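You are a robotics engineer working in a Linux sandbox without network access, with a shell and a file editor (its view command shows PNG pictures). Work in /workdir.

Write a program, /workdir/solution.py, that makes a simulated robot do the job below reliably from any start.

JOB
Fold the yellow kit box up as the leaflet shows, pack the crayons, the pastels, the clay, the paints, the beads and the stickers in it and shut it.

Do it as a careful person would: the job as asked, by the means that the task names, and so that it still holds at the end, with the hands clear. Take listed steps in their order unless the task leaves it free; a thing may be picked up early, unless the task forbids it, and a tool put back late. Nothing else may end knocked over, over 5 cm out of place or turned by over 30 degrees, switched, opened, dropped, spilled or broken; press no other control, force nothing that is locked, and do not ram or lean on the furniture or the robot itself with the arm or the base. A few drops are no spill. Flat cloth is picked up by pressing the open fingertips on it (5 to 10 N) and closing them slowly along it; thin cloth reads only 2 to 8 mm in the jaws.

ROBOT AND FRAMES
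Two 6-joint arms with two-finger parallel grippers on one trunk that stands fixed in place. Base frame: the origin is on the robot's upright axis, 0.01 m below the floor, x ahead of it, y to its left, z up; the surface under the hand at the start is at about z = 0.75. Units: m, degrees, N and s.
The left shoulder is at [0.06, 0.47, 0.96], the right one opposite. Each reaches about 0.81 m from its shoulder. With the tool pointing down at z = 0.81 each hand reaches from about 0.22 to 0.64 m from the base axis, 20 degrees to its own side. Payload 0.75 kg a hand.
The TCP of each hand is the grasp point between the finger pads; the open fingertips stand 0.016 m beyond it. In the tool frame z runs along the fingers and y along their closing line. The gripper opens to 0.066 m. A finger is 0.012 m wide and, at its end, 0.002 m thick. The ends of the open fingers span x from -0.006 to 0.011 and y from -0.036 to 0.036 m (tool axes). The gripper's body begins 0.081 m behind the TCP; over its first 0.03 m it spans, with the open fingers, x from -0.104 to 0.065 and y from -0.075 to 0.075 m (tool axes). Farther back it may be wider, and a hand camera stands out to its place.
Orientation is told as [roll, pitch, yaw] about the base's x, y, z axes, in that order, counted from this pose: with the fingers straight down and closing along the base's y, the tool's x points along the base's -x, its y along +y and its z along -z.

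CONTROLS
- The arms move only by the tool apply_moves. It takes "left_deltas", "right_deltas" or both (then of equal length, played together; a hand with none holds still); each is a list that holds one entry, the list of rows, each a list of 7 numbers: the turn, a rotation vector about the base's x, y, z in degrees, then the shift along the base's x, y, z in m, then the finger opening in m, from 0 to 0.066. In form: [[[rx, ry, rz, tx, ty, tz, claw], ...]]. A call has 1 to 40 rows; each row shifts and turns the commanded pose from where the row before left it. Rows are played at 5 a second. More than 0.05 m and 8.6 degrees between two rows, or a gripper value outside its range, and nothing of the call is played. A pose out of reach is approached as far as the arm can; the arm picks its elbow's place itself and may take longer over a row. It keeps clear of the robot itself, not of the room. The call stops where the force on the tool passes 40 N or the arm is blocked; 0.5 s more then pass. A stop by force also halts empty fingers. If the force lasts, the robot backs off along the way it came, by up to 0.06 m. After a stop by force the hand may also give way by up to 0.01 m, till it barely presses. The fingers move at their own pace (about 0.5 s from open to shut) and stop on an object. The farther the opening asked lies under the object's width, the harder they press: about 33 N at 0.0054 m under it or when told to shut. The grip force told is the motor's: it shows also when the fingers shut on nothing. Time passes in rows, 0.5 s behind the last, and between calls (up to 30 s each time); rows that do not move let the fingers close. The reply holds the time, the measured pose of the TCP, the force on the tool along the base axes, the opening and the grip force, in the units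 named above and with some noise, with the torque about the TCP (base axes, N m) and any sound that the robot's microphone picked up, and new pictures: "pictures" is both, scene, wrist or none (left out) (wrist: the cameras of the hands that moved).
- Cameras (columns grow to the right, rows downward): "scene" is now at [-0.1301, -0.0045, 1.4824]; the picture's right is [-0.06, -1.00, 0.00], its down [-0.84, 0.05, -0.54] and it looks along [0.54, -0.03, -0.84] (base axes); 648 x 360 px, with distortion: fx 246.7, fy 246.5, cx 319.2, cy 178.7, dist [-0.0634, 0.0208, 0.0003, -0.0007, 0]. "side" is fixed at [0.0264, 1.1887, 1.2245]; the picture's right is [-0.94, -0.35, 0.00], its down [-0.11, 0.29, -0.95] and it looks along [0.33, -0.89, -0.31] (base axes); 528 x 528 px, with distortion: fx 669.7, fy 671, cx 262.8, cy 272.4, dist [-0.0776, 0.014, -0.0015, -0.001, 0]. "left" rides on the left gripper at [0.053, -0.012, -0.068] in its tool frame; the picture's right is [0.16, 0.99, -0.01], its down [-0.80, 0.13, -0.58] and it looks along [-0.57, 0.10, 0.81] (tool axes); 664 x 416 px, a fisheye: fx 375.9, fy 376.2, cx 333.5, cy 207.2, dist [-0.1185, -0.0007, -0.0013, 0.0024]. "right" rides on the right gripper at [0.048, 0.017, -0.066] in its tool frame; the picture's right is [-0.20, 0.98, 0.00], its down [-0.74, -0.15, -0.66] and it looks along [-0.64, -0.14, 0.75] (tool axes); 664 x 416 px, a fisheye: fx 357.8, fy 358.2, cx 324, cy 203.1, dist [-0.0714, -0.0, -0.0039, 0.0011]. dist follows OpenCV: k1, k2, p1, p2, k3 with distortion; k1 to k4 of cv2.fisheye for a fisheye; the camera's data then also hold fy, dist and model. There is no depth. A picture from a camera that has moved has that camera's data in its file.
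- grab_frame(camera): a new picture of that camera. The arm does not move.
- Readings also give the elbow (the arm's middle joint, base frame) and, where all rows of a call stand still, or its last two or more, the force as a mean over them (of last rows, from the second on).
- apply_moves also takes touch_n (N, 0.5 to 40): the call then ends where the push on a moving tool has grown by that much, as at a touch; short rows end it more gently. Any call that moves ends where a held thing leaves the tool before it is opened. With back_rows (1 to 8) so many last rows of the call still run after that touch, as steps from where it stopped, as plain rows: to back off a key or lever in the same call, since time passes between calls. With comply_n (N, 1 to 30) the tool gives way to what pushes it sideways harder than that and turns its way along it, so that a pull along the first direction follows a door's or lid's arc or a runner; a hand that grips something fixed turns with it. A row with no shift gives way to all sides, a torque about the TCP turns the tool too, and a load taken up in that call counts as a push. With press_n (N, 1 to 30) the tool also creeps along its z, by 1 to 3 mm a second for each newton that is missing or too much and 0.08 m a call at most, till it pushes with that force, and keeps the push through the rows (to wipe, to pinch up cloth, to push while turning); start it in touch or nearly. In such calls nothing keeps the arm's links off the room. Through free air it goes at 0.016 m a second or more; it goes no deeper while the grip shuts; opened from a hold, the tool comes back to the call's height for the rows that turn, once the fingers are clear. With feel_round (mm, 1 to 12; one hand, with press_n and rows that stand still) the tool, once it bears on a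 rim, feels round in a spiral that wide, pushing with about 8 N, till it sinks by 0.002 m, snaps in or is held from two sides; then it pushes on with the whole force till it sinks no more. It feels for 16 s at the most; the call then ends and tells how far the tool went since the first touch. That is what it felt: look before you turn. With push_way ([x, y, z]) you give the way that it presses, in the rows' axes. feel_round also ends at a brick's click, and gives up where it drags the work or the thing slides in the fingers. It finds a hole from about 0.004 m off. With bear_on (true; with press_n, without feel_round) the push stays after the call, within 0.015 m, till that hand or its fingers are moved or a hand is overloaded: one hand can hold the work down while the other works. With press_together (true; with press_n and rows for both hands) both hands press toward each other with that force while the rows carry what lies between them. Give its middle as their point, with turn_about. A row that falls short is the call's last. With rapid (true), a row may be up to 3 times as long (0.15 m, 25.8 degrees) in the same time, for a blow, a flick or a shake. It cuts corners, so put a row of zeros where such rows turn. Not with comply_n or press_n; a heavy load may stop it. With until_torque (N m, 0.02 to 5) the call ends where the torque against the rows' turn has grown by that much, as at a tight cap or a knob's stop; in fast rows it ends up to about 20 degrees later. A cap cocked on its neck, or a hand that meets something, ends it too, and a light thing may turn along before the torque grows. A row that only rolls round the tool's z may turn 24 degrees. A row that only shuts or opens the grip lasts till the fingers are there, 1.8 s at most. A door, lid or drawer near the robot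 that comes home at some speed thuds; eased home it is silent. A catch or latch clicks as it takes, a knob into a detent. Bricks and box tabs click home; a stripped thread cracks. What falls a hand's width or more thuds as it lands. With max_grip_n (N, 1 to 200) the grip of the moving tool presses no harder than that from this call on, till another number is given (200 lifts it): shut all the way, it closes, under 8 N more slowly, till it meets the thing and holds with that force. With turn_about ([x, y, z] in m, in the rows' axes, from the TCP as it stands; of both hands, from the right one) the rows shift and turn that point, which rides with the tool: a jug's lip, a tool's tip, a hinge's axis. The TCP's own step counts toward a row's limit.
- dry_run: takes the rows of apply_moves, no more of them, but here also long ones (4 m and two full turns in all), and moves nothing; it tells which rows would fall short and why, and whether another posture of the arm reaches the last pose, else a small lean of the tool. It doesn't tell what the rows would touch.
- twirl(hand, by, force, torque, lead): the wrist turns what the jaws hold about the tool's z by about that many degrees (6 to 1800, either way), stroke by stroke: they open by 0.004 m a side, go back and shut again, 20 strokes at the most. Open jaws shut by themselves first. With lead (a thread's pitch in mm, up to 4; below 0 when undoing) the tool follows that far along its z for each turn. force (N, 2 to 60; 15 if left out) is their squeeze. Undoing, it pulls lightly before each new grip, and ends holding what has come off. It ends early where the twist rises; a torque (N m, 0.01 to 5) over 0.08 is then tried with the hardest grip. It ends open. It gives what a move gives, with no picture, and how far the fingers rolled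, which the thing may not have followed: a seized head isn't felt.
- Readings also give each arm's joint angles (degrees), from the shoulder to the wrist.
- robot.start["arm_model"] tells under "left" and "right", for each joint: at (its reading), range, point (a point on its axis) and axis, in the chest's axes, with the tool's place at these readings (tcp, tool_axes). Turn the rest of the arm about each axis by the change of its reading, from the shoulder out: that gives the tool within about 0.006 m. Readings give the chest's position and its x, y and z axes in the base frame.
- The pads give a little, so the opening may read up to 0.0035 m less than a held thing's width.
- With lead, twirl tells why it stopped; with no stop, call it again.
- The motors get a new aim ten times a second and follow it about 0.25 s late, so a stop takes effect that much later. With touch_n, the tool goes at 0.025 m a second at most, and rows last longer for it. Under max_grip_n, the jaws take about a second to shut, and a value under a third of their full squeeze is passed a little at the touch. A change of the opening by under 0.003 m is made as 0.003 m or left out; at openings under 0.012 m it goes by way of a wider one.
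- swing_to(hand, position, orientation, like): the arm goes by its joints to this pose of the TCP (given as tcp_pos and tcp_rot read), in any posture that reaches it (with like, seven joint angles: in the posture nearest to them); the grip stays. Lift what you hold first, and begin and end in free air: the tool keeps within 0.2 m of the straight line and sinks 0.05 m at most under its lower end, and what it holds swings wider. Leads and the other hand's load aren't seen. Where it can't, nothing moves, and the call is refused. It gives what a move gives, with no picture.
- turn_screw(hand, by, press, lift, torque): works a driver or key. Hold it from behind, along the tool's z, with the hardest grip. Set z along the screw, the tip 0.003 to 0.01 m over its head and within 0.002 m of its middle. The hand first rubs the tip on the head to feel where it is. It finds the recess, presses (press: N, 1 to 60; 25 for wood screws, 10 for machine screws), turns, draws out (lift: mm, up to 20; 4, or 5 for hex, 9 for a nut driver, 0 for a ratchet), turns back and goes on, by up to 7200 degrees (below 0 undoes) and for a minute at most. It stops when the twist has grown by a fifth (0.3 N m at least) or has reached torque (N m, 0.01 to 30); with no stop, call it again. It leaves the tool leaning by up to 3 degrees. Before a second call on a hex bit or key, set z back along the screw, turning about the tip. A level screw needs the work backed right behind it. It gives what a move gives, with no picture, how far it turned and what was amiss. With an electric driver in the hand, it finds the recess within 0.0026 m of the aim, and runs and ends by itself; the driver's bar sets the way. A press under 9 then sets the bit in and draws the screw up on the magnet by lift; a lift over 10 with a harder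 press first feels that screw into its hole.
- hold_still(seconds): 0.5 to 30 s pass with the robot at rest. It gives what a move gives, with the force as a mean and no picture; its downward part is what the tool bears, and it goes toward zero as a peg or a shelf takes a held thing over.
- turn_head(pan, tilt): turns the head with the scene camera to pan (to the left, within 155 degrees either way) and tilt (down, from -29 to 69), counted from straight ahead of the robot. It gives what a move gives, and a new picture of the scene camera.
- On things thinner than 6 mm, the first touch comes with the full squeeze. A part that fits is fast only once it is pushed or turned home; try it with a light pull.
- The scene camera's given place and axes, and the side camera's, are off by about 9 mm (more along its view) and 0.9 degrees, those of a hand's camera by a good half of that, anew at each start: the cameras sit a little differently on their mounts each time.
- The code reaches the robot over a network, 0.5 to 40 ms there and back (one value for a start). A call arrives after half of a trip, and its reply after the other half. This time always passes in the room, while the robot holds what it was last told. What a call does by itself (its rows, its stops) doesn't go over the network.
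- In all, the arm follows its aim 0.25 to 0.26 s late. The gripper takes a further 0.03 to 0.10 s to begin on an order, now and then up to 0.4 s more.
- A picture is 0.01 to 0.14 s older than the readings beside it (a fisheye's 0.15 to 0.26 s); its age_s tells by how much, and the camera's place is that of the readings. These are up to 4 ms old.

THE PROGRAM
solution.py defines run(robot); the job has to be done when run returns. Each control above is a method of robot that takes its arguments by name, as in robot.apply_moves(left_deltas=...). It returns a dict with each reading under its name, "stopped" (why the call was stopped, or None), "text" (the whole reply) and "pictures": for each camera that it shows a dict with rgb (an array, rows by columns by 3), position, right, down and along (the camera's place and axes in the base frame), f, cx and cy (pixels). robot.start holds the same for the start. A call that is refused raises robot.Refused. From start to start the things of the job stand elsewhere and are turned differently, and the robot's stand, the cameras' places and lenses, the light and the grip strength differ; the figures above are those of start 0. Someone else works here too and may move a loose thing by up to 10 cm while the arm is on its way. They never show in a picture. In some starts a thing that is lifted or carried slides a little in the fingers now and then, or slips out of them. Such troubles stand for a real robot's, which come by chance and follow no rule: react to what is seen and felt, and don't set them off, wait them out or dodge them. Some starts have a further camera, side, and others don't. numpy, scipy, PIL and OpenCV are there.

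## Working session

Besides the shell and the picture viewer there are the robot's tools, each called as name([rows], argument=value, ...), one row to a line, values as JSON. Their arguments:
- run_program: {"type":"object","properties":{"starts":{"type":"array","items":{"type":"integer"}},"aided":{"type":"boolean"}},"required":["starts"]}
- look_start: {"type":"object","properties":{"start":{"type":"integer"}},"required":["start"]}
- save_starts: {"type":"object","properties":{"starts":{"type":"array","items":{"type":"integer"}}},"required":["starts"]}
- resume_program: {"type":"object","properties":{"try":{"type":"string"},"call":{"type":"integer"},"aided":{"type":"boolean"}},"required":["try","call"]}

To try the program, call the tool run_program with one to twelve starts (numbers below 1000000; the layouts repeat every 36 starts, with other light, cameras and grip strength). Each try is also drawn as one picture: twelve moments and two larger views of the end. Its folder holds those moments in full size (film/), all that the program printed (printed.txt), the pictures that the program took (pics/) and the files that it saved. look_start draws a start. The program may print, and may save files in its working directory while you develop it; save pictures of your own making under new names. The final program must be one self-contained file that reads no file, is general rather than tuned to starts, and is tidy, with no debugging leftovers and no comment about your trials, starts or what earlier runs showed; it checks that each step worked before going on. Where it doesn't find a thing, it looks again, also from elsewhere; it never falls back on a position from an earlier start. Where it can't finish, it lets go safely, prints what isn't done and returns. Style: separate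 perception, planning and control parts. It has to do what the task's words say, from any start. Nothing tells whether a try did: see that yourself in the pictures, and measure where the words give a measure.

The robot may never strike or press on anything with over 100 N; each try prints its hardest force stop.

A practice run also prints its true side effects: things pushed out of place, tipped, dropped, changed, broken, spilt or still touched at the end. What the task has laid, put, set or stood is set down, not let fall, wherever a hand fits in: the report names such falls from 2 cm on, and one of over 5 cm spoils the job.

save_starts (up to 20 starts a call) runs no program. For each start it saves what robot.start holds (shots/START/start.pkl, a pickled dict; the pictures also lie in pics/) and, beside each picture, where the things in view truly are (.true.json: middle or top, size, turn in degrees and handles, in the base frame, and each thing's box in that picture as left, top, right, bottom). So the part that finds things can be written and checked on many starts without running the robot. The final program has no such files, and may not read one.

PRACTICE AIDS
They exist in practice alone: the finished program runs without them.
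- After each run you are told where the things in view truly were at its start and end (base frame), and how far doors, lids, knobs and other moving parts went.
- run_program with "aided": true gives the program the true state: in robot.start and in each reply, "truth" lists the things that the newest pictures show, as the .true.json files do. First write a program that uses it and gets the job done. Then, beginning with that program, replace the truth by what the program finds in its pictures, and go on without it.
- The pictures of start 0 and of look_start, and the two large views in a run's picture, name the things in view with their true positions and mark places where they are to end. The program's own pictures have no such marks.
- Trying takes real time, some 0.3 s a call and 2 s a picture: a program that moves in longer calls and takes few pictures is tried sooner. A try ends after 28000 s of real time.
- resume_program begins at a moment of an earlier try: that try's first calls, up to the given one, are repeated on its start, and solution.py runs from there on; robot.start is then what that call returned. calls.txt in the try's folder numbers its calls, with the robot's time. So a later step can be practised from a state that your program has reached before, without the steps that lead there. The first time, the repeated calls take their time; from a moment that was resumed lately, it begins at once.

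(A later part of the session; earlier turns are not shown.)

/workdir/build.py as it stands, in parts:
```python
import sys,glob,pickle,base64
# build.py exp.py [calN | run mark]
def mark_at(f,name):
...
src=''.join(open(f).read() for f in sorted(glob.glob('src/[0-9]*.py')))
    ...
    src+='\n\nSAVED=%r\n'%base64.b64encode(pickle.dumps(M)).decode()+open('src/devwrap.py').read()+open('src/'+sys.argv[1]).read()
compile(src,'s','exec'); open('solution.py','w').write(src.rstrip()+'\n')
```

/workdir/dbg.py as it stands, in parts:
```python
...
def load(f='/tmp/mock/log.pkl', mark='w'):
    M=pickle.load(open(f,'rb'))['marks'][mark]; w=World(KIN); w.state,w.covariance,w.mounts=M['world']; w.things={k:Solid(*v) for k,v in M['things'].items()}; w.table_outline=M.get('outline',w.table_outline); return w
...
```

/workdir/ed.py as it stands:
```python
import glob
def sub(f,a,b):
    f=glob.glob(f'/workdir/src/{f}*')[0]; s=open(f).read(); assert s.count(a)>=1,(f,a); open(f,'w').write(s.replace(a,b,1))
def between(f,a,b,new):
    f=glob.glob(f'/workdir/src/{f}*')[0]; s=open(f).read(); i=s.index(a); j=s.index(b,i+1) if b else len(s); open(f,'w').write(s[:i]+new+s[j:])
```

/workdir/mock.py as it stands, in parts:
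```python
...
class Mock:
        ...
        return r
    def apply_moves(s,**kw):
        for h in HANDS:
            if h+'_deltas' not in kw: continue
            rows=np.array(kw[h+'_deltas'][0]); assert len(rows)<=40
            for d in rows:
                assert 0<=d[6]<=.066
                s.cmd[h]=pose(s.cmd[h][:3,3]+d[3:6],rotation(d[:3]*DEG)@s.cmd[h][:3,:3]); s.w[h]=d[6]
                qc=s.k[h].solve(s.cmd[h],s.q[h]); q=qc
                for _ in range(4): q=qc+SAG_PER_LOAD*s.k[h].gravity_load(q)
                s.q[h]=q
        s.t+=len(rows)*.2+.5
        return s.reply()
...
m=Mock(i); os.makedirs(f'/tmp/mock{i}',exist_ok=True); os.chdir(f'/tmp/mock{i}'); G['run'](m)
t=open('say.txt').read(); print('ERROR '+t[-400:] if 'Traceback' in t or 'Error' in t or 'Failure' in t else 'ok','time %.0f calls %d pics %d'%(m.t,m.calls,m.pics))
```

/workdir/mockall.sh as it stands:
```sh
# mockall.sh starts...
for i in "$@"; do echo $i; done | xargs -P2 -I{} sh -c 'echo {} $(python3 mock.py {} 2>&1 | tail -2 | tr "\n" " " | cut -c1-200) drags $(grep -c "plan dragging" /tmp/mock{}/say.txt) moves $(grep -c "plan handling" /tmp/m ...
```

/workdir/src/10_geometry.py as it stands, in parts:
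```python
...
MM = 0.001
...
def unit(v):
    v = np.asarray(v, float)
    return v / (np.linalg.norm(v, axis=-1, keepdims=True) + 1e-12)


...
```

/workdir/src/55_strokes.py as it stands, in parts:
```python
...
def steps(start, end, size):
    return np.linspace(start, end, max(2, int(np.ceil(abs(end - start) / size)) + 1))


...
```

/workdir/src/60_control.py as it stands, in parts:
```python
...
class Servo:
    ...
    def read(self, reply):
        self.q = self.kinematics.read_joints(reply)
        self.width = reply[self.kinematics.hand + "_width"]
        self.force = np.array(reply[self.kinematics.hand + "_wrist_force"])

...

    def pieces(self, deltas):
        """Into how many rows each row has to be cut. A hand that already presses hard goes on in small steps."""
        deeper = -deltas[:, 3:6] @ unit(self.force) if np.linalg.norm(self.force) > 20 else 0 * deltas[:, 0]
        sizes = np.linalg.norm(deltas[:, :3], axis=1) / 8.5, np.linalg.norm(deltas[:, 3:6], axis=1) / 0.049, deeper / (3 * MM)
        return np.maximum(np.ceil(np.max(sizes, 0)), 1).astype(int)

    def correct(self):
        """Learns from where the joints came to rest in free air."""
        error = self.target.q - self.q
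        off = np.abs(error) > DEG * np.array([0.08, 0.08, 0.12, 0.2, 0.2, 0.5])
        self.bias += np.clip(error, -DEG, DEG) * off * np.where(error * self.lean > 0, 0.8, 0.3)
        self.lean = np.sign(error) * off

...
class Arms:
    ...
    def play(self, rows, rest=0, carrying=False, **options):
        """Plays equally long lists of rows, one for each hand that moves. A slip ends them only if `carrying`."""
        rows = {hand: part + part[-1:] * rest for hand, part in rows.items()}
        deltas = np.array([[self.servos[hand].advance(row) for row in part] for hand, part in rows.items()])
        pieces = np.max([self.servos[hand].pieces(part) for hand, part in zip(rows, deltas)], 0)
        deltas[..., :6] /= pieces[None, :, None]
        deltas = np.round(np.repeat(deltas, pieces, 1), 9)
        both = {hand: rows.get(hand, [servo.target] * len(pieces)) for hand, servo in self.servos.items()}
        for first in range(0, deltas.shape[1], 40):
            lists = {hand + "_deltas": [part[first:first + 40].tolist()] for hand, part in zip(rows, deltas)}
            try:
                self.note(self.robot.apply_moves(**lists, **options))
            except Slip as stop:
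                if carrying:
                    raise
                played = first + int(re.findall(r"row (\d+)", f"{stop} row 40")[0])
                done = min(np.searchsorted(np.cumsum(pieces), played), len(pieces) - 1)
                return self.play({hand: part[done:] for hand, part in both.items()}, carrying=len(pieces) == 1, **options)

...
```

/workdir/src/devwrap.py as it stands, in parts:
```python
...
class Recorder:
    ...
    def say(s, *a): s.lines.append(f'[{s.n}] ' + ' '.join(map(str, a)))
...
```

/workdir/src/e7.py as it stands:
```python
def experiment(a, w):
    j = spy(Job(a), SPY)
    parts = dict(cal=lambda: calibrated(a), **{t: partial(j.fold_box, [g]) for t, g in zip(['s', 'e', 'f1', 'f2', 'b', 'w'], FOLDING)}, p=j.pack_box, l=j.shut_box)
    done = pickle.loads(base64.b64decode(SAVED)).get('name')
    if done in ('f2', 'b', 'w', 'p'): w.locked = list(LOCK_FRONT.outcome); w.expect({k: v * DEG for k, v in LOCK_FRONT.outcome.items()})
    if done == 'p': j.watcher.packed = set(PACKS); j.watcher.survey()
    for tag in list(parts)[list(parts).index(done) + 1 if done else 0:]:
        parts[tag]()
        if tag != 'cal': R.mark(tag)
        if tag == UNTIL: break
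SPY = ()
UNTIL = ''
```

View /workdir/runs/079_start167/film.png

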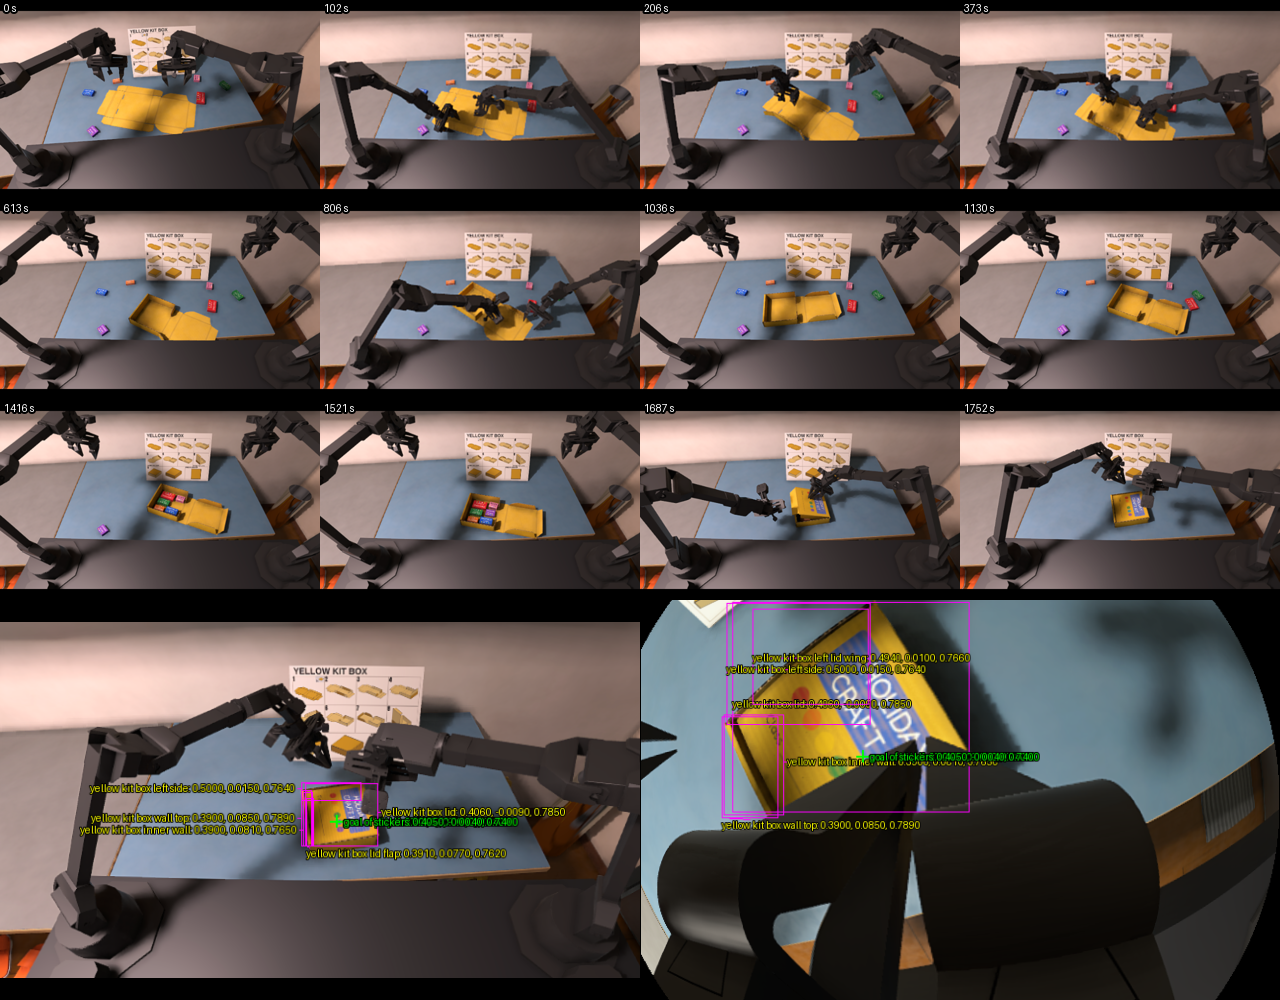

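```bash
cd /workdir && python3 - <<'E'
from ed import *
between('60','    def pieces(self','    def correct(self','''    def pieces(self, rows, deltas):
        """Into how many rows each row has to be cut. A hand that presses hard, or is to, goes in small steps."""
        turns, shifts = deltas[:, :3], deltas[:, 3:6]
        deeper = -shifts @ unit(self.force) * (np.linalg.norm(self.force) > 20)
        lower = -shifts[:, 2] * [row.load[2] < -5.5 for row in rows]
        sizes = (np.linalg.norm(turns, axis=1) / 8.5, np.linalg.norm(shifts, axis=1) / 0.049,
                 deeper / (3 * MM), lower / (5 * MM))
        return np.maximum(np.ceil(np.max(sizes, 0)), 1).astype(int)

''')
sub('60',"self.servos[hand].pieces(part) for","self.servos[hand].pieces(rows[hand], part) for")
s=open('mock.py').read()
s=s.replace("    def apply_moves(s,**kw):\n","    def apply_moves(s,**kw):\n        import zlib; s.sum=zlib.crc32(repr(kw).encode(),getattr(s,'sum',0))\n").replace("'time %.0f calls %d pics %d'%(m.t,m.calls,m.pics)","'time %.0f calls %d pics %d sum %d'%(m.t,m.calls,m.pics,m.sum)")
s=s.replace("t=open('say.txt').read()","t=open('say.txt').read() if 'SAVED' in G else ''")
open('mock.py','w').write(s)
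s=open('build.py').read()
s=s.replace("compile(src,'s','exec')","else: src=''.join(l for l in src.splitlines(True) if 'R.say(' not in l)\ncompile(src,'s','exec')")
open('build.py','w').write(s)
E
rm -rf src_pre; cp -r src src_pre; python3 build.py e7.py && sh mockall.sh 22 4; sed -n '/stroke = {"approach": \[raised(at(start, gap=0.022)/,/has to be the first/p' src/55_strokes.py
```

```text
4 ok time 1678 calls 696 pics 119 sum 2774742141 drags 5 moves 6 fails 0
22 ok time 1957 calls 789 pics 140 sum 3310612494 drags 8 moves 6 fails 0
    stroke = {"approach": [raised(at(start, gap=0.022), 0.06), at(start, gap=0.02)],
              "fold": [at(angle, EAR_FORCE) for angle in steps(start, bend, 15 * DEG)],
              "unload": [at(angle) for angle in steps(bend, rest, 20 * DEG)] + [at(rest, gap=0.008)],
              "leave": [raised(at(rest, gap=0.008), 0.06)]}
    return all(sound) and stroke


def dragging(world, hand, motion, name, along, lean, flip):
    """Takes a standing side wall between the fingers and slides the box by `motion`."""
    angle = world.angles[name]
    around = Crease(world, name, along, lean, flip).place(0, 0.03 * polar(angle), 90 - angle / DEG, 0.045)
    shares = (blend(world.box, motion @ world.box, share) @ inverse(world.box) for share in np.linspace(0, 1, 6))
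    way = [around._replace(tip=pose(MM * Z) @ share @ around.tip, width=0) for share in shares]
    return {"approach": [raised(around, 0.05), around], "grip": way[:1], "drag": way[1:],
            "release": [way[-1]._replace(width=0.03)], "leave": [raised(way[-1]._replace(width=0.03), 0.05)]}


def front_chain(wall, curl):
    """With the front wall at one angle and the two creases above it sharing another: angles, edge, direction."""
    top = min(curl, np.pi / 2)
    edge = WALL * polar(wall) + 0.007 * polar(wall + top) + 0.0465 * polar(wall + curl)
    return {"front wall": wall, "wall top": top, "inner wall": curl - top}, edge, wall + curl


def front_raising(world, hand, along, lean, flip):
    """Pries up the end of the front flaps, nips the crease at the front wall's top and pulls that wall up by the inner one.

    That crease has to be the first of the two up there to give, or the tabs will not reach their slots.
```

```bash
cd /workdir && wc -l src/*.py && cat build.py && grep -nE '^.{121,}$' src/[0-9]*.py | grep -v R.say | wc -l
```

```text
   111 src/10_geometry.py
   109 src/20_arm.py
    80 src/30_box.py
   203 src/40_vision.py
   213 src/45_estimate.py
    98 src/46_locate.py
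   131 src/47_things.py
   201 src/50_plan.py
   446 src/55_strokes.py
   268 src/57_steps.py
   205 src/60_control.py
   134 src/65_watch.py
   382 src/70_job.py
    38 src/base0.py
   112 src/devwrap.py
    30 src/e1.py
    25 src/e10.py
    19 src/e11.py
    10 src/e12.py
    22 src/e13.py
    15 src/e14.py
     3 src/e15.py
    12 src/e16.py
    11 src/e17.py
     7 src/e18.py
    15 src/e19.py
    41 src/e2.py
    12 src/e20.py
    18 src/e3.py
    22 src/e4.py
    21 src/e5.py
    14 src/e6.py
    12 src/e7.py
    17 src/e8.py
    27 src/e9.py
    27 src/kin0.py
  3111 total
import sys,glob,pickle,base64
# build.py exp.py [calN | run mark]
def mark_at(f,name):
    P=pickle.load(open(f,'rb'))
    if name in P['marks']: return dict(P['marks'][name],name=name)
    n=int(name); k,M=[(k,m) for k,m in P['marks'].items() if m['n']<=n][-1]; L={e['n']:e for e in P['log']}
    e=[L[j] for j in sorted(L) if j<=n and 'time_s' in L[j]][-1]; S=L[n]['servo'] if L[n] is not e else {h:dict(v,q=L[n+1]['servo'][h]['q'],w=L[n+1]['servo'][h]['w']) for h,v in e['servo'].items()}
    return dict(M,name=k,n=n,world=(L[n+1]['state'],*M['world'][1:]),things=L[n+1].get('things',M['things']),servo={h:dict(v,width=v['w']) for h,v in S.items()})
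src=''.join(open(f).read() for f in sorted(glob.glob('src/[0-9]*.py')))
if len(sys.argv)>1:
    M={}
    if len(sys.argv)==3: M=dict(world=pickle.load(open(sys.argv[2]+'.pkl','rb')))
    if len(sys.argv)==4:
        f=glob.glob(f'runs/{sys.argv[2]}*/log.pkl')[0]; M=mark_at(f,sys.argv[3]); print('resume',f.split('/')[1],'call',M['n'])
    i=sys.argv[2][3:] if len(sys.argv)==3 else f.split('/')[1].split('start')[1] if len(sys.argv)==4 else ''
    if M.get('offset') is None and glob.glob(f'off{i}.pkl'): M['offset']=pickle.load(open(f'off{i}.pkl','rb'))
    if len(sys.argv)==4 and not M.get('casts'): M['casts']=pickle.load(open('casts.pkl','rb')).get(int(i),{})
    src+='\n\nSAVED=%r\n'%base64.b64encode(pickle.dumps(M)).decode()+open('src/devwrap.py').read()+open('src/'+sys.argv[1]).read()
else: src=''.join(l for l in src.splitlines(True) if 'R.say(' not in l)
compile(src,'s','exec'); open('solution.py','w').write(src.rstrip()+'\n')
83
```

```bash
cd /workdir && diff -rq src src_pre; grep -nE '^.{121,}$' src/[0-9]*.py | grep -v R.say
```

```text
src/30_box.py:49:FLAT_SOLIDS = {name: Solid(pose((panel.outline.min(0) + panel.outline.max(0)) / 2), np.ptp(panel.outline, axis=0) + CARD * Z)
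src/40_vision.py:5:PACKS = {"crayons": Pack(MM * np.array([87, 51.5, 18]), 5, 0.68), "pastels": Pack(MM * np.array([75, 43, 19]), 214, 0.62),
src/40_vision.py:7:         "beads": Pack(MM * np.array([48, 36, 21]), 333, 0.42), "stickers": Pack(MM * np.array([52, 40, 16]), 272, 0.42)}
src/40_vision.py:73:        paper = cv2.morphologyEx(cv2.morphologyEx(self.white, cv2.MORPH_OPEN, np.ones((3, 3))), cv2.MORPH_CLOSE, np.ones((21, 21)))
src/45_estimate.py:71:        return self.kinematics[hand].solve(inverse(self.base(hand)) @ tip @ inverse(TIP), near) - self.part(hand + " joints")
src/45_estimate.py:118:                points, owners, seen, normals = match(view, self.box @ guesses[number] if guessed else eye, poses, reach)
src/46_locate.py:59:    backdrops = [view.backdrop[::SHRINK, ::SHRINK] * open_table(view, eye, world, SHRINK) for view, eye in zip(views, eyes)]
src/46_locate.py:86:    best = max((climb(guess, (32, 16, 8, 4)) for guess in np.unique([best, expected, expected - change], axis=0)), key=overlap)
src/46_locate.py:93:    spreads[hinges] += [2 * DEG * (abs(angle) > 3 * DEG and name not in world.locked) for name, angle in world.angles.items()]
src/47_things.py:32:        scores = (average(own, rectangle(*size[:2], yaw)) - average(own, ring)) * np.minimum(average(bare, ring) / 0.55, 1)
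src/47_things.py:50:    rivals = np.min([np.abs(view.chroma - view.tints[other]) for other in ("table", "card", "grey") if other not in lookalikes], 0)
src/47_things.py:62:        return np.r_[(view.project(eye, corners(solid(values))) @ directions).max(0) - reach, 30 * (values[3:] - 1), 30 * (values[3] - values[4])]
src/47_things.py:95:    beside = allowed & ~box & ~view.silhouette(eye, *(corners(world.things[each]) for each in PACKS if each in world.things and each != name))
src/47_things.py:99:            or near and fit_pack(view, eye, name, world.table, beside, *near.pose[:2, 3], np.arctan2(*near.pose[1::-1, 0])))
src/47_things.py:110:    _, parts, stats, _ = cv2.connectedComponentsWithStats(cv2.morphologyEx(plan.astype(np.uint8), cv2.MORPH_OPEN, np.ones((7, 7))))
src/47_things.py:126:    score, x, y, yaw = search_plan(plan, np.array(white + bare), np.repeat([1, -1], [len(white), len(bare)]), range(-60, 61))
src/47_things.py:129:    return Solid(level_pose(x, y, table, yaw) @ pose(axes=rotation(Y * LEAFLET_LEAN)) @ pose(LEAFLET_SIZE * Z / 2), LEAFLET_SIZE)
src/50_plan.py:27:    cost = shortfall(margins, 25, 4).sum(-1) + 2 * shortfall(elbow, 60, 24) + shortfall(elbow, 112, 140) + shortfall(wrist, 25, 5)
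src/50_plan.py:95:            options.append((left.cost + right.cost + 30 * max(min(gaps[0], gaps[-1], 0.03) - gaps.min(), 0), left, right))
src/50_plan.py:103:        spheres = self.spheres(hand, np.array([self.world.tip(hand, q) for q in states[:, :6]]), states[:, :6], states[:, 6])
src/50_plan.py:105:        return Plan(0.05 * length + 50 * max(min(gaps[0], gaps[-1], 0.025) - gaps.min(), 0), hand, stations, spheres, None)
src/50_plan.py:131:        makers = [partial(make, world, hand, **dict(zip(choices, values))) for values in itertools.product(*choices.values())]
src/50_plan.py:156:            spheres = self.room.spheres(self.hand, motion @ self.tips[part], joints[part], [point.width for point in points])
src/50_plan.py:157:            clearance = self.room.clearances(spheres, self.touched, [point.angles for point in points], motion).min() - self.margin
src/50_plan.py:159:                cost += 3 * shortfall(clearance, GOOD_CLEARANCE, 0) + 0.02 * np.abs(joints[first] - PARKED[self.hand]).sum()
src/55_strokes.py:87:        return waypoint(self.world, middle + tip_lift(axes) * Z, axes, width, lever=bearer * self.flip * width / 2, **more)
src/55_strokes.py:97:        return self.place(1, point, tilt, bearer=1, force=self.vector(force * normal - squeeze * polar(direction)), **more)
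src/55_strokes.py:102:            return self.place(1, (length + gap, height - MM), PRY_TILT, bearer=1, pace=SLOW, force=self.vector((-push, -down)), **more)
src/55_strokes.py:170:        frame, facing = (panel_frames({**world.angles, name: each})[name] for each in (angle, np.clip(angle, 0, 80 * DEG)))
src/55_strokes.py:205:    """Pries up the end of the front flaps, nips the crease at the front wall's top and pulls that wall up by the inner one.
src/55_strokes.py:210:    first_wall, first_curl = world.angles["front wall"] / DEG, (world.angles["wall top"] + world.angles["inner wall"]) / DEG
src/55_strokes.py:217:                           pace=SLOW if force else MEDIUM, width=np.interp(wall + curl, (45, 70), (OPEN, 0.034)), angles=angles)
src/55_strokes.py:227:        return crease.place(0, WALL * polar(wall * DEG) + 0.015 * polar(direction * DEG), 90 - direction, width, pace=SLOW if force else MEDIUM,
src/55_strokes.py:228:                            force=crease.vector(force * polar(direction * DEG)), angles=front_chain(wall * DEG, (direction - wall) * DEG)[0])
src/55_strokes.py:233:        near = lifting(first_wall, first_curl, gap=0.015) if first_curl < 42 else pulling(first_wall, first_wall + first_curl, width=0.036)
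src/55_strokes.py:236:        states = ((0, 0, 0.2), (3, 3, 0.5), (7, 7, 1.1), (12, 11, 2), (18, 13, 2.3), (30, 12, 2), (42, 10, 2), (54, 8, 1.7), (65, 8, 1.5))
src/55_strokes.py:238:        stroke["lift"] = [lifting(min(first_wall + wall, top), first_curl + curl, force) for wall, curl, force in states]
src/55_strokes.py:264:        point = edge - np.interp(curl, (66, 96), (0.013, 0.008)) * polar(direction) - CARD / 2 * polar(direction + np.pi / 2)
src/55_strokes.py:267:                            force=crease.vector((np.interp(curl, (90, 130), (-2, 0)), np.interp(curl, (40, 80, 100, 128, 145), (0, -2, -8, -6, -3)))))
src/55_strokes.py:270:        return crease.place(0, (outward, up), tilt, width, pace=pace, force=-down * Z, angles=front_chain(np.pi / 2, np.pi)[0])
src/55_strokes.py:280:            "regrip": [astride(middle, 0.008, 0.014)] * 3 + [astride(middle, 0.017, width) for width in (0.014, 0.014, 0)],
src/55_strokes.py:293:    axes, bottom = pack.pose[:3, :3] @ rotation(Y * lean * DEG) @ tool_axes(-Z, flip * Y), pack.pose[:3, 3] - height / 2 * Z
src/55_strokes.py:325:    crease, lid_up = Crease(world, "front wall", along, lean, flip), {"back wall": np.pi / 2, "lid": 22 * DEG, "lid flap": 80 * DEG}
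src/55_strokes.py:341:        return Waypoint(frame @ inverse(world.box) @ flat.tip, width, MEDIUM, np.r_[force * frame[:3, 2], 0, 0, 0], {"back wall": angle})
src/55_strokes.py:372:                           np.interp(turn, (30, 70, 100, 134, 155), (0.023, 0.033, 0.02, 0.02, 0.085)) - short, width=width, angles=angles)
src/55_strokes.py:378:            "lower": [at(turn, 1.3, width=width) for turn, width in ((125, astride), (134, astride), (145, 0.02), (155, 0.012))],
src/55_strokes.py:393:        return crease.place(1, on_lid, tilt or min(-np.arctan2(*span[::-1]) / DEG, -6), width or np.linalg.norm(span), pace=pace,
src/55_strokes.py:400:            "hold": [at(max(start, 158), 110, 0.028, FLAP_FORCE), at(166, 108, 0.028, FLAP_FORCE), at(171, 100, 0.02, FLAP_FORCE)],
src/55_strokes.py:420:        return waypoint(world, (0, end * (HALF_DEPTH + 0.005 + gap), 0.03), axes, OPEN, SLOW, -end * share * FLAP_FORCE * Y,
src/55_strokes.py:440:        return waypoint(world, point, axes, OPEN, SLOW, share * crease.vector(4 * inward + along), angles=lid_chain(wall, turn)[0])
src/57_steps.py:5:HOLD_SPOTS = {"floor": (-0.06, -0.02, 0.02, 0.06), "middle": (0, 0.02, 0.04), "front": (-0.04, -0.01), "back": (0.06, 0.17),
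src/57_steps.py:42:    return Step([hand], partial(ear_folding, name=name, bend=bend * DEG), choices, touched, spots, {name: 0.58 * bend}, 55)
src/57_steps.py:48:    return Step(["right"], partial(flap_folding, name=name, bend=bend * DEG, press=press), choices, family("lid"), ["lid"],
src/57_steps.py:64:NUDGE_LID = Step(["right"], lid_nudging, dict(lean=(30, 40, 50), spin=FLIPS), NAMES, ["front wall"], SWING_LID.outcome, 0)
src/57_steps.py:65:PRESS_LID = Step(HANDS, lid_pressing, dict(lean=(10, 25, 40), bearing=(-30, 0, 30), spin=(0, 180)), NAMES, [None], SWING_LID.outcome, 0)
src/57_steps.py:79:        return Options(world, hand, backing, dict(end=[1 if spot == "back wall" else -1], lean=(30, 40, 50), spin=FLIPS), NAMES)
src/57_steps.py:94:    """Lookouts for the hands from which their cameras tell most about the box. `busy` holds the joints of a hand that stays."""
src/57_steps.py:132:    return [Solid(world.box @ level_pose(*SLOTS[name], CARD + size[2] / 2, turn), size) for turn in (-np.pi / 2, np.pi / 2)]
src/57_steps.py:148:    """Whether a pack lies in the box clear of the lid's wings and flap and, if `neatly`, also of the other packs' places."""
src/57_steps.py:151:    return inside and (not neatly or cdist(corners(pack), corners(slots(world, name)[0]._replace(size=pack.size))).min(1).max() < 0.012)
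src/57_steps.py:158:    return gaps[0, [each != name for each in room.names]].min() > 0.008 and within(world.table_outline, spot.pose[:3, 3], 0.05)
src/57_steps.py:165:    spots = [pack._replace(pose=level_pose(*shoulder[:2] + distance * polar(bearing), world.table + pack.size[2] / 2, bearing))
src/57_steps.py:193:        before, after = (abs(np.linalg.norm(each.pose[:2, 3] - world.kinematics[hand].shoulder[:2]) - HANDY) for each in (pack, spot))
src/57_steps.py:196:            plans += [plan._replace(cost=plan.cost + 30 * after) for plan in Options(world, hand, raking, choices, [name]).plans()]
src/57_steps.py:202:    workers = [(step, Options(world, hand, step.make, step.choices, step.touched)) for step in steps for hand in step.hands]
src/57_steps.py:208:    """Motions that slide the box to another place on the table without touching the leaflet or the robot, and their costs."""
src/57_steps.py:213:    for dx, dy, turn in itertools.product(np.linspace(-0.125, 0.125, 11), np.linspace(-0.2, 0.2, 11), np.linspace(-40, 40, 9)):
src/57_steps.py:222:                yield travel * (4 + 25 * np.mean(gaps[1:, packs] < 0.005, 0).sum()) + 3 * straying + crowding, goal @ inverse(box)
src/57_steps.py:230:    plans = [plan for hand in HANDS for plan in Options(world, hand, partial(dragging, motion=motion), choices, NAMES + list(PACKS)).plans()]
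src/57_steps.py:237:        return sum(min(sum(options.reach(motion)[1].min(initial=np.inf) for options in pair) for _, *pair in pairs) for pairs in groups)
src/57_steps.py:240:    places = sorted(((cost + reach_cost(motion), cost, motion) for cost, motion in placements(world)), key=lambda entry: entry[0])
src/60_control.py:35:            change = 0.25 * np.sign(self.kinematics.solve(pose(MM * row.heading) @ self.kinematics.forward(row.q), row.q) - row.q)
src/60_control.py:130:                return self.play({hand: part[done:] for hand, part in both.items()}, carrying=len(pieces) == 1, **options)
src/65_watch.py:14:        self.cameras = {view.camera: View(view.camera, view.lens, view.joints, {view.camera: AJAR}) for view in arms.look(*HANDS)}
src/65_watch.py:40:        `expected` holds the degrees to which creases have gone; where that is in doubt, `before` holds their former angles.
src/65_watch.py:78:        """Finds a pack that has been laid down. One that shows nowhere is too like the card, and lies as it was laid."""
src/65_watch.py:86:        tips = np.array([plan.stroke["approach"][0].tip for plan in Options(self.world, hand, viewing, choices, margin=0.04).plans()
src/70_job.py:44:            self.arms.move({plan.hand: [point._replace(load=point.load * [1, 1, factor, 1, 1, 1]) for point in plan.stroke[phase]]}, rest=1)
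src/70_job.py:177:        """The right hand pushes a lid that has sprung back over the box, while the left one keeps the box from sliding."""
src/70_job.py:258:        return all(self.world.angles[name] >= least * DEG for name, least in zip(step.outcome, np.atleast_1d(step.least)))
src/70_job.py:320:        """Lays a pack, last seen as `pack`, in its place; tells whether it had to. One that has fallen into the box is laid down anew."""
src/70_job.py:354:            if not any([self.pack(name, self.watcher.recheck(name, slots(world, name)[0]), neatly=False) for name in PACKS]):
src/70_job.py:372:    parts = {"finding the box": job.watcher.calibrate, "folding it": job.fold_box, "packing it": job.pack_box, "shutting it": job.shut_box}
```

```bash
cd /workdir && cat src/10_geometry.py src/20_arm.py src/30_box.py
```

```text
"""Folds the yellow kit box, packs the six packs into it and shuts it."""
import itertools
import re
from collections import namedtuple
from contextlib import suppress
from functools import cached_property, partial

import cv2
import numpy as np
from scipy.optimize import least_squares
from scipy.spatial.distance import cdist
from scipy.spatial.transform import Rotation

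# ======================================================================================
# Geometry
# ======================================================================================
DEG = np.pi / 180
MM = 0.001
X, Y, Z = np.eye(3)
NO_LOAD = np.zeros(6)  # force and torque
HANDS = ("left", "right")
Solid = namedtuple("Solid", "pose size")


class Failure(Exception):
    """A step that cannot be done or did not work."""


class Slip(Failure):
    """What the jaws held has given way or slipped out."""


def other(hand):
    return HANDS[1 - HANDS.index(hand)]


def unit(v):
    v = np.asarray(v, float)
    return v / (np.linalg.norm(v, axis=-1, keepdims=True) + 1e-12)


def cross(a, b, forward=np.array([1, 2, 0]), back=np.array([2, 0, 1])):
    return a.take(forward, -1) * b.take(back, -1) - a.take(back, -1) * b.take(forward, -1)


def polar(angle):
    return np.array([np.cos(angle), np.sin(angle)])


def wrap(angle):
    return (angle + np.pi) % (2 * np.pi) - np.pi


def rotation(vector):
    return cv2.Rodrigues(np.asarray(vector, float))[0]


def rotation_vector(matrix):
    return Rotation.from_matrix(matrix).as_rotvec()


def pose(position=(0, 0, 0), axes=np.eye(3)):
    result = np.eye(4)
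    result[:3, :3], result[:3, 3] = axes, position
    return result


def small_pose(twist):
    """Pose from a rotation vector followed by a shift."""
    return pose(twist[3:], rotation(twist[:3]))


def inverse(frame):
    return pose(-frame[:3, :3].T @ frame[:3, 3], frame[:3, :3].T)


def transform(frame, points):
    return np.asarray(points, float) @ frame[:3, :3].T + frame[:3, 3]


def turn_about(point, axis, angle):
    axes = rotation(np.asarray(axis) * angle)
    return pose(point - axes @ point, axes)


def blend(start, end, share):
    turn = rotation_vector(end[:3, :3] @ start[:3, :3].T)
    return pose(start[:3, 3] + share * (end[:3, 3] - start[:3, 3]), rotation(share * turn) @ start[:3, :3])


def separation(start, end):
    """Distance and angle between two poses."""
    return (np.linalg.norm(end[:3, 3] - start[:3, 3]),
            np.linalg.norm(rotation_vector(end[:3, :3] @ start[:3, :3].T)))


def corners(solid):
    return transform(solid.pose, np.array(list(itertools.product((-0.5, 0.5), repeat=3))) * solid.size)


def level_pose(x, y, z, yaw):
    return pose((x, y, z), rotation(Z * yaw))


def within(outline, points, margin=0.0):
    """Which points lie over a convex outline, at least `margin` inside its edges."""
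    inwards = cross(Z, unit(np.roll(outline, -1, 0) - outline))
    inwards *= np.sign(np.sum(inwards * (outline.mean(0) - outline), 1))[:, None]
    return np.all(points @ inwards.T - np.sum(inwards * outline, 1) > margin, -1)


# ======================================================================================
# Model of the arms
# ======================================================================================
OPEN = 0.066
TOOL_DOWN = np.diag([-1.0, 1.0, -1.0])
TIP = pose((0.0027, 0, 0.016))  # middle of the fingertips in the tool frame
UPPER_ARM = np.array([0.05955, 0, 0.3])
KINK = np.arctan2(UPPER_ARM[0], UPPER_ARM[2])
FOREARM = 0.3
WRIST_TO_TCP = 0.1997
JOINT_RANGE = DEG * np.array([[-175, -104, 2, -175, -105, -175], [175, 70, 178, 175, 126, 175]])
JOINT_STIFFNESS = np.array([43.0, 265, 227, 78, 37, 10.4])  # N m / rad
SAG_PER_LOAD = DEG * np.array([0, 2.57, 1.70, 3.59, 3.22, 0])
FRICTION = DEG * np.array([0.06, -0.06, 0.11, 0.15, 0.17, 0.18])
FRICTION_PER_LOAD = DEG * np.array([0, 2.01, 0.79, 1.72, 1.07, 0])
START_LEAD = DEG * np.array([0, 0.22, 0.05, 0, 0, 0])
BASE_PLATE = Solid(pose((-0.015, 0, 0.8)), np.array([0.4, 1.2, 0.07]))


class Kinematics:
    """The nominal chain of one arm, as its readings have it."""

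    def __init__(self, hand):
        self.hand = hand
        self.mirror = -1 if hand == "left" else 1
        self.shoulder = np.array([0.06, -0.47 * self.mirror, 0.96])

    def chain(self, q):
        """The TCP's pose, and a point and the direction of each joint's axis."""
        frames = [rotation(Z * q[0])]
        for axis, angle in zip((Y, Y, Z, Y, Z), q[1:]):
            frames.append(frames[-1] @ rotation(axis * angle))
        elbow = self.shoulder + frames[1] @ UPPER_ARM
        wrist = elbow + frames[2][:, 2] * FOREARM
        points = np.array([self.shoulder, self.shoulder, elbow, wrist, wrist, wrist])
        axes = np.array([frame[:, column] for frame, column in zip(frames, (2, 1, 1, 2, 1, 2))])
        return pose(wrist + frames[5][:, 2] * WRIST_TO_TCP, frames[5]), points, axes

    def forward(self, q):
        return self.chain(q)[0]

    def solve(self, tcp, near=None):
        """Joint angles for one or many TCP poses; out of reach, the arm points straight at the pose."""
        x, y, z = (tcp[..., :3, 3] - tcp[..., :3, 2] * WRIST_TO_TCP - self.shoulder).T
        upper = np.linalg.norm(UPPER_ARM)
        cosine = np.clip((x * x + y * y + z * z - upper ** 2 - FOREARM ** 2) / (2 * upper * FOREARM), -1, 1)
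        bend, waist = np.arccos(cosine), np.arctan2(y, x)
        lift = np.arctan2(np.hypot(x, y), z) - KINK - np.arctan2(FOREARM * np.sin(bend), upper + FOREARM * cosine)
        level = (tcp[..., 0, :3] + 1j * tcp[..., 1, :3]).T * np.exp(-1j * waist)
        upright = (tcp[..., 2, :3].T + 1j * level.real) * np.exp(-1j * (lift + bend + KINK))
        q = np.array([waist, lift, bend + KINK, np.arctan2(level[2].imag, upright[2].imag),
                      np.arccos(np.clip(upright[2].real, -1, 1)), np.arctan2(upright[1].real, -upright[0].real)]).T
        if near is None:
            return q
        flipped = q * [1, 1, 1, 1, -1, 1] + [0, 0, 0, np.pi, 0, np.pi]
        return min((near + wrap(option - near) for option in (q, flipped)), key=lambda o: np.abs(o - near).sum())

    def elbows(self, joints):
        return self.shoulder + Rotation.from_euler("ZY", joints[:, :2]).apply(UPPER_ARM)

    def read_tcp(self, reply):
        axes = Rotation.from_euler("xyz", reply[self.hand + "_tcp_rot"], degrees=True).as_matrix()
        return pose(reply[self.hand + "_tcp_pos"], axes @ TOOL_DOWN)

    def read_joints(self, reply):
        """The joint readings, sharpened by the finer reading of the TCP."""
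        signs = [self.mirror, 1, 1, self.mirror, 1, self.mirror]
        coarse = DEG * np.array(reply[self.hand + "_joint angles"])[[0, 1, 3, 4, 5, 6]] * signs
        return self.solve(self.read_tcp(reply), coarse)

    def gravity_load(self, q):
        """The arm's own weight on each joint, as a lever in metres."""
        tcp, points, axes = self.chain(q)
        hand = 0.0784 * tcp[:3, 2] - 0.0026 * tcp[:3, 0]
        forearm = hand + points[3] - points[2]
        upper = points[2] - points[1]
        whole = forearm + 0.783 * upper - 0.111 * cross(axes[1], upper)
        levers = np.array([whole, whole, forearm, hand, hand, hand])
        return axes[:, 1] * levers[:, 0] - axes[:, 0] * levers[:, 1]

    def deflection(self, q, load):
        """How far the joints' aims must lead for the hand to exert a force and a torque at its tip."""
        tcp, points, axes = self.chain(q)
        return np.c_[cross(axes, (tcp @ TIP)[:3, 3] - points), axes] @ load / JOINT_STIFFNESS


def finger_section(height, width):
    """Corners of the finger on the tool's +y side at a height above its tip."""
    near, far = 0.00764 + 0.204 * height, -0.00218 - 0.356 * height
    inner, outer = width / 2 + 0.0974 * height, width / 2 + 0.00174 + 0.427 * min(height, 0.058)
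    return np.array([[x, y, 0.016 - height] for x, y in ((near, outer), (near, inner), (far, inner), (far, outer))])


FINGER = MM * np.array([(2.4, 2, 12, 5), (1.6, 4.5, 2, 8), (6, 8, -12, 8), (-5, 8, -12, 8), (9, 12, -27, 10),
                        (-11, 12, -27, 10), (12, 16, -44, 13), (-15, 16, -44, 13)])
FINGER_SPHERES = 2 * len(FINGER)
BODY = MM * np.array([(x, y, -80, 19) for x in (-11, 13) for y in (-60, -30, 0, 30, 60)]
                     + [(-5, 0, -112, 36), (-5, 0, -152, 36), (0, 0, -200, 45), (-50, 0, -120, 20), (-82, 0, -108, 29)])
FINGER_EDGES = np.concatenate([finger_section(height, 0) - TIP[:3, 3] for height in np.arange(0, 0.06, MM)])


def hand_spheres(widths, mount):
    """For each opening, spheres around the fingers, the gripper's body and its camera, in the tool frame."""
    shut = np.r_[FINGER, FINGER * [1, -1, 1, 1], BODY, [[*(mount[:3, 3] - 0.008 * mount[:3, 2]), 0.017]]]
    spheres = np.tile(shut, (len(widths), 1, 1))
    spheres[:, :FINGER_SPHERES, 1] += np.outer(widths, np.repeat([0.5, -0.5], len(FINGER)))
    return spheres


# ======================================================================================
# Model of the box: origin under the middle of its floor, x to its right side, y to its back
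# ======================================================================================
CARD = 0.003
HALF_WIDTH, HALF_DEPTH, WALL, LID = 0.0965, 0.0915, 0.05, 0.1746
EAR_CREASE = 0.0883
Panel = namedtuple("Panel", "parent pivot axis outline creases")


def make_panels():
    """The blank's panels as they lie flat. `creases` numbers the outline's edges that are not cut."""
    def symmetric(half):
        return half + [(-x, y) for x, y in half[::-1]]

    panels = {
        "floor": Panel(None, (0, 0), X, symmetric([(0.0965, -0.0915), (0.0965, 0.0915)]), (0, 1, 2, 3)),
        "front wall": Panel("floor", (0, -0.0915), -X, symmetric([(0.097, -0.1415), (0.097, -0.0915)]), (1, 3)),
        "wall top": Panel("front wall", (0, -0.1415), -X, symmetric([(0.094, -0.1485), (0.094, -0.1415)]), (1, 3)),
        "inner wall": Panel("wall top", (0, -0.1485), -X, symmetric(
            [(0.036, -0.195), (0.038, -0.1975), (0.068, -0.1975), (0.07, -0.195), (0.0905, -0.195),
             (0.0935, -0.1485)]), (5,)),
        "back wall": Panel("floor", (0, 0.0915), X, symmetric([(0.097, 0.0915), (0.097, 0.1417)]), (1, 3)),
        "lid": Panel("back wall", (0, 0.1417), X, symmetric([(0.094, 0.1417), (0.094, 0.3148)]), (0, 1, 2, 3)),
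        "lid flap": Panel("lid", (0, 0.3148), X, symmetric([(0.09, 0.3148), (0.0785, 0.357)]), (3,)),
    }
    sided = {
        "side": Panel("floor", (0.0965, 0), -Y, [(0.0965, -0.0883), (0.1465, -0.0883), (0.1465, 0.0883),
                                                 (0.0965, 0.0883)], (0, 2, 3)),
        "front ear": Panel("side", (0.122, -0.0883), -X, [(0.1, -0.0883), (0.1, -0.1465), (0.135, -0.1465),
                                                          (0.1447, -0.127), (0.1447, -0.0883)], (4,)),
        "back ear": Panel("side", (0.122, 0.0883), X, [(0.145, 0.0883), (0.145, 0.125), (0.135, 0.1445),
                                                       (0.1, 0.1445), (0.1, 0.0883)], (4,)),
        "lid wing": Panel("lid", (0.092, 0.228), -Y, [(0.094, 0.147), (0.108, 0.153), (0.122, 0.168),
                                                      (0.1365, 0.193), (0.1367, 0.291), (0.094, 0.3088)], (5,)),
    }
    for side, sign in (("right", 1), ("left", -1)):
        for name, panel in sided.items():
            panels[f"{side} {name}"] = Panel(
                f"{side} side" if panel.parent == "side" else panel.parent, (sign * panel.pivot[0], panel.pivot[1]),
                panel.axis * [1, sign, 1], [(sign * x, y) for x, y in panel.outline], panel.creases)
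    return {name: panel._replace(pivot=np.array([*panel.pivot, CARD / 2]),
                                 outline=np.array([[x, y, CARD / 2] for x, y in panel.outline]))
            for name, panel in panels.items()}


PANELS = make_panels()
NAMES = list(PANELS)
HINGES = NAMES[1:]
FLAT_SOLIDS = {name: Solid(pose((panel.outline.min(0) + panel.outline.max(0)) / 2), np.ptp(panel.outline, axis=0) + CARD * Z)
               for name, panel in PANELS.items()}


def panel_frames(angles):
    """For each panel, the pose that carries it from the flat blank to its folded place."""
    frames = {"floor": np.eye(4)}
    for name in HINGES:
        panel = PANELS[name]
        frames[name] = frames[panel.parent] @ turn_about(panel.pivot, panel.axis, angles.get(name, 0.0))
    return frames


def sample_edges(step=0.004):
    """Points along the panels' edges: place, outward direction, the panel's number and whether the edge is cut."""
    samples = []
    for number, panel in enumerate(PANELS.values()):
        for edge, (start, end) in enumerate(zip(panel.outline, np.roll(panel.outline, -1, 0))):
            length = np.linalg.norm(end - start)
            outward = cross(unit(end - start), Z)
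            outward *= np.sign(outward @ (start - panel.outline.mean(0)))
            if length >= 0.008:
                samples += [(start + unit(end - start) * along, outward, number, edge not in panel.creases)
                            for along in np.linspace(0.003, length - 0.003, max(1, int(length / step)))]
    return [np.array(column) for column in zip(*samples)]


EDGE_POINTS, EDGE_OUTWARDS, EDGE_OWNERS, EDGE_CUT = sample_edges()
SLIT = (np.abs(np.abs(EDGE_POINTS[:, 0]) - 0.0985) < 0.002) & (np.abs(EDGE_POINTS[:, 1]) < 0.146)
BLANK_RIM = EDGE_CUT & ~SLIT
```

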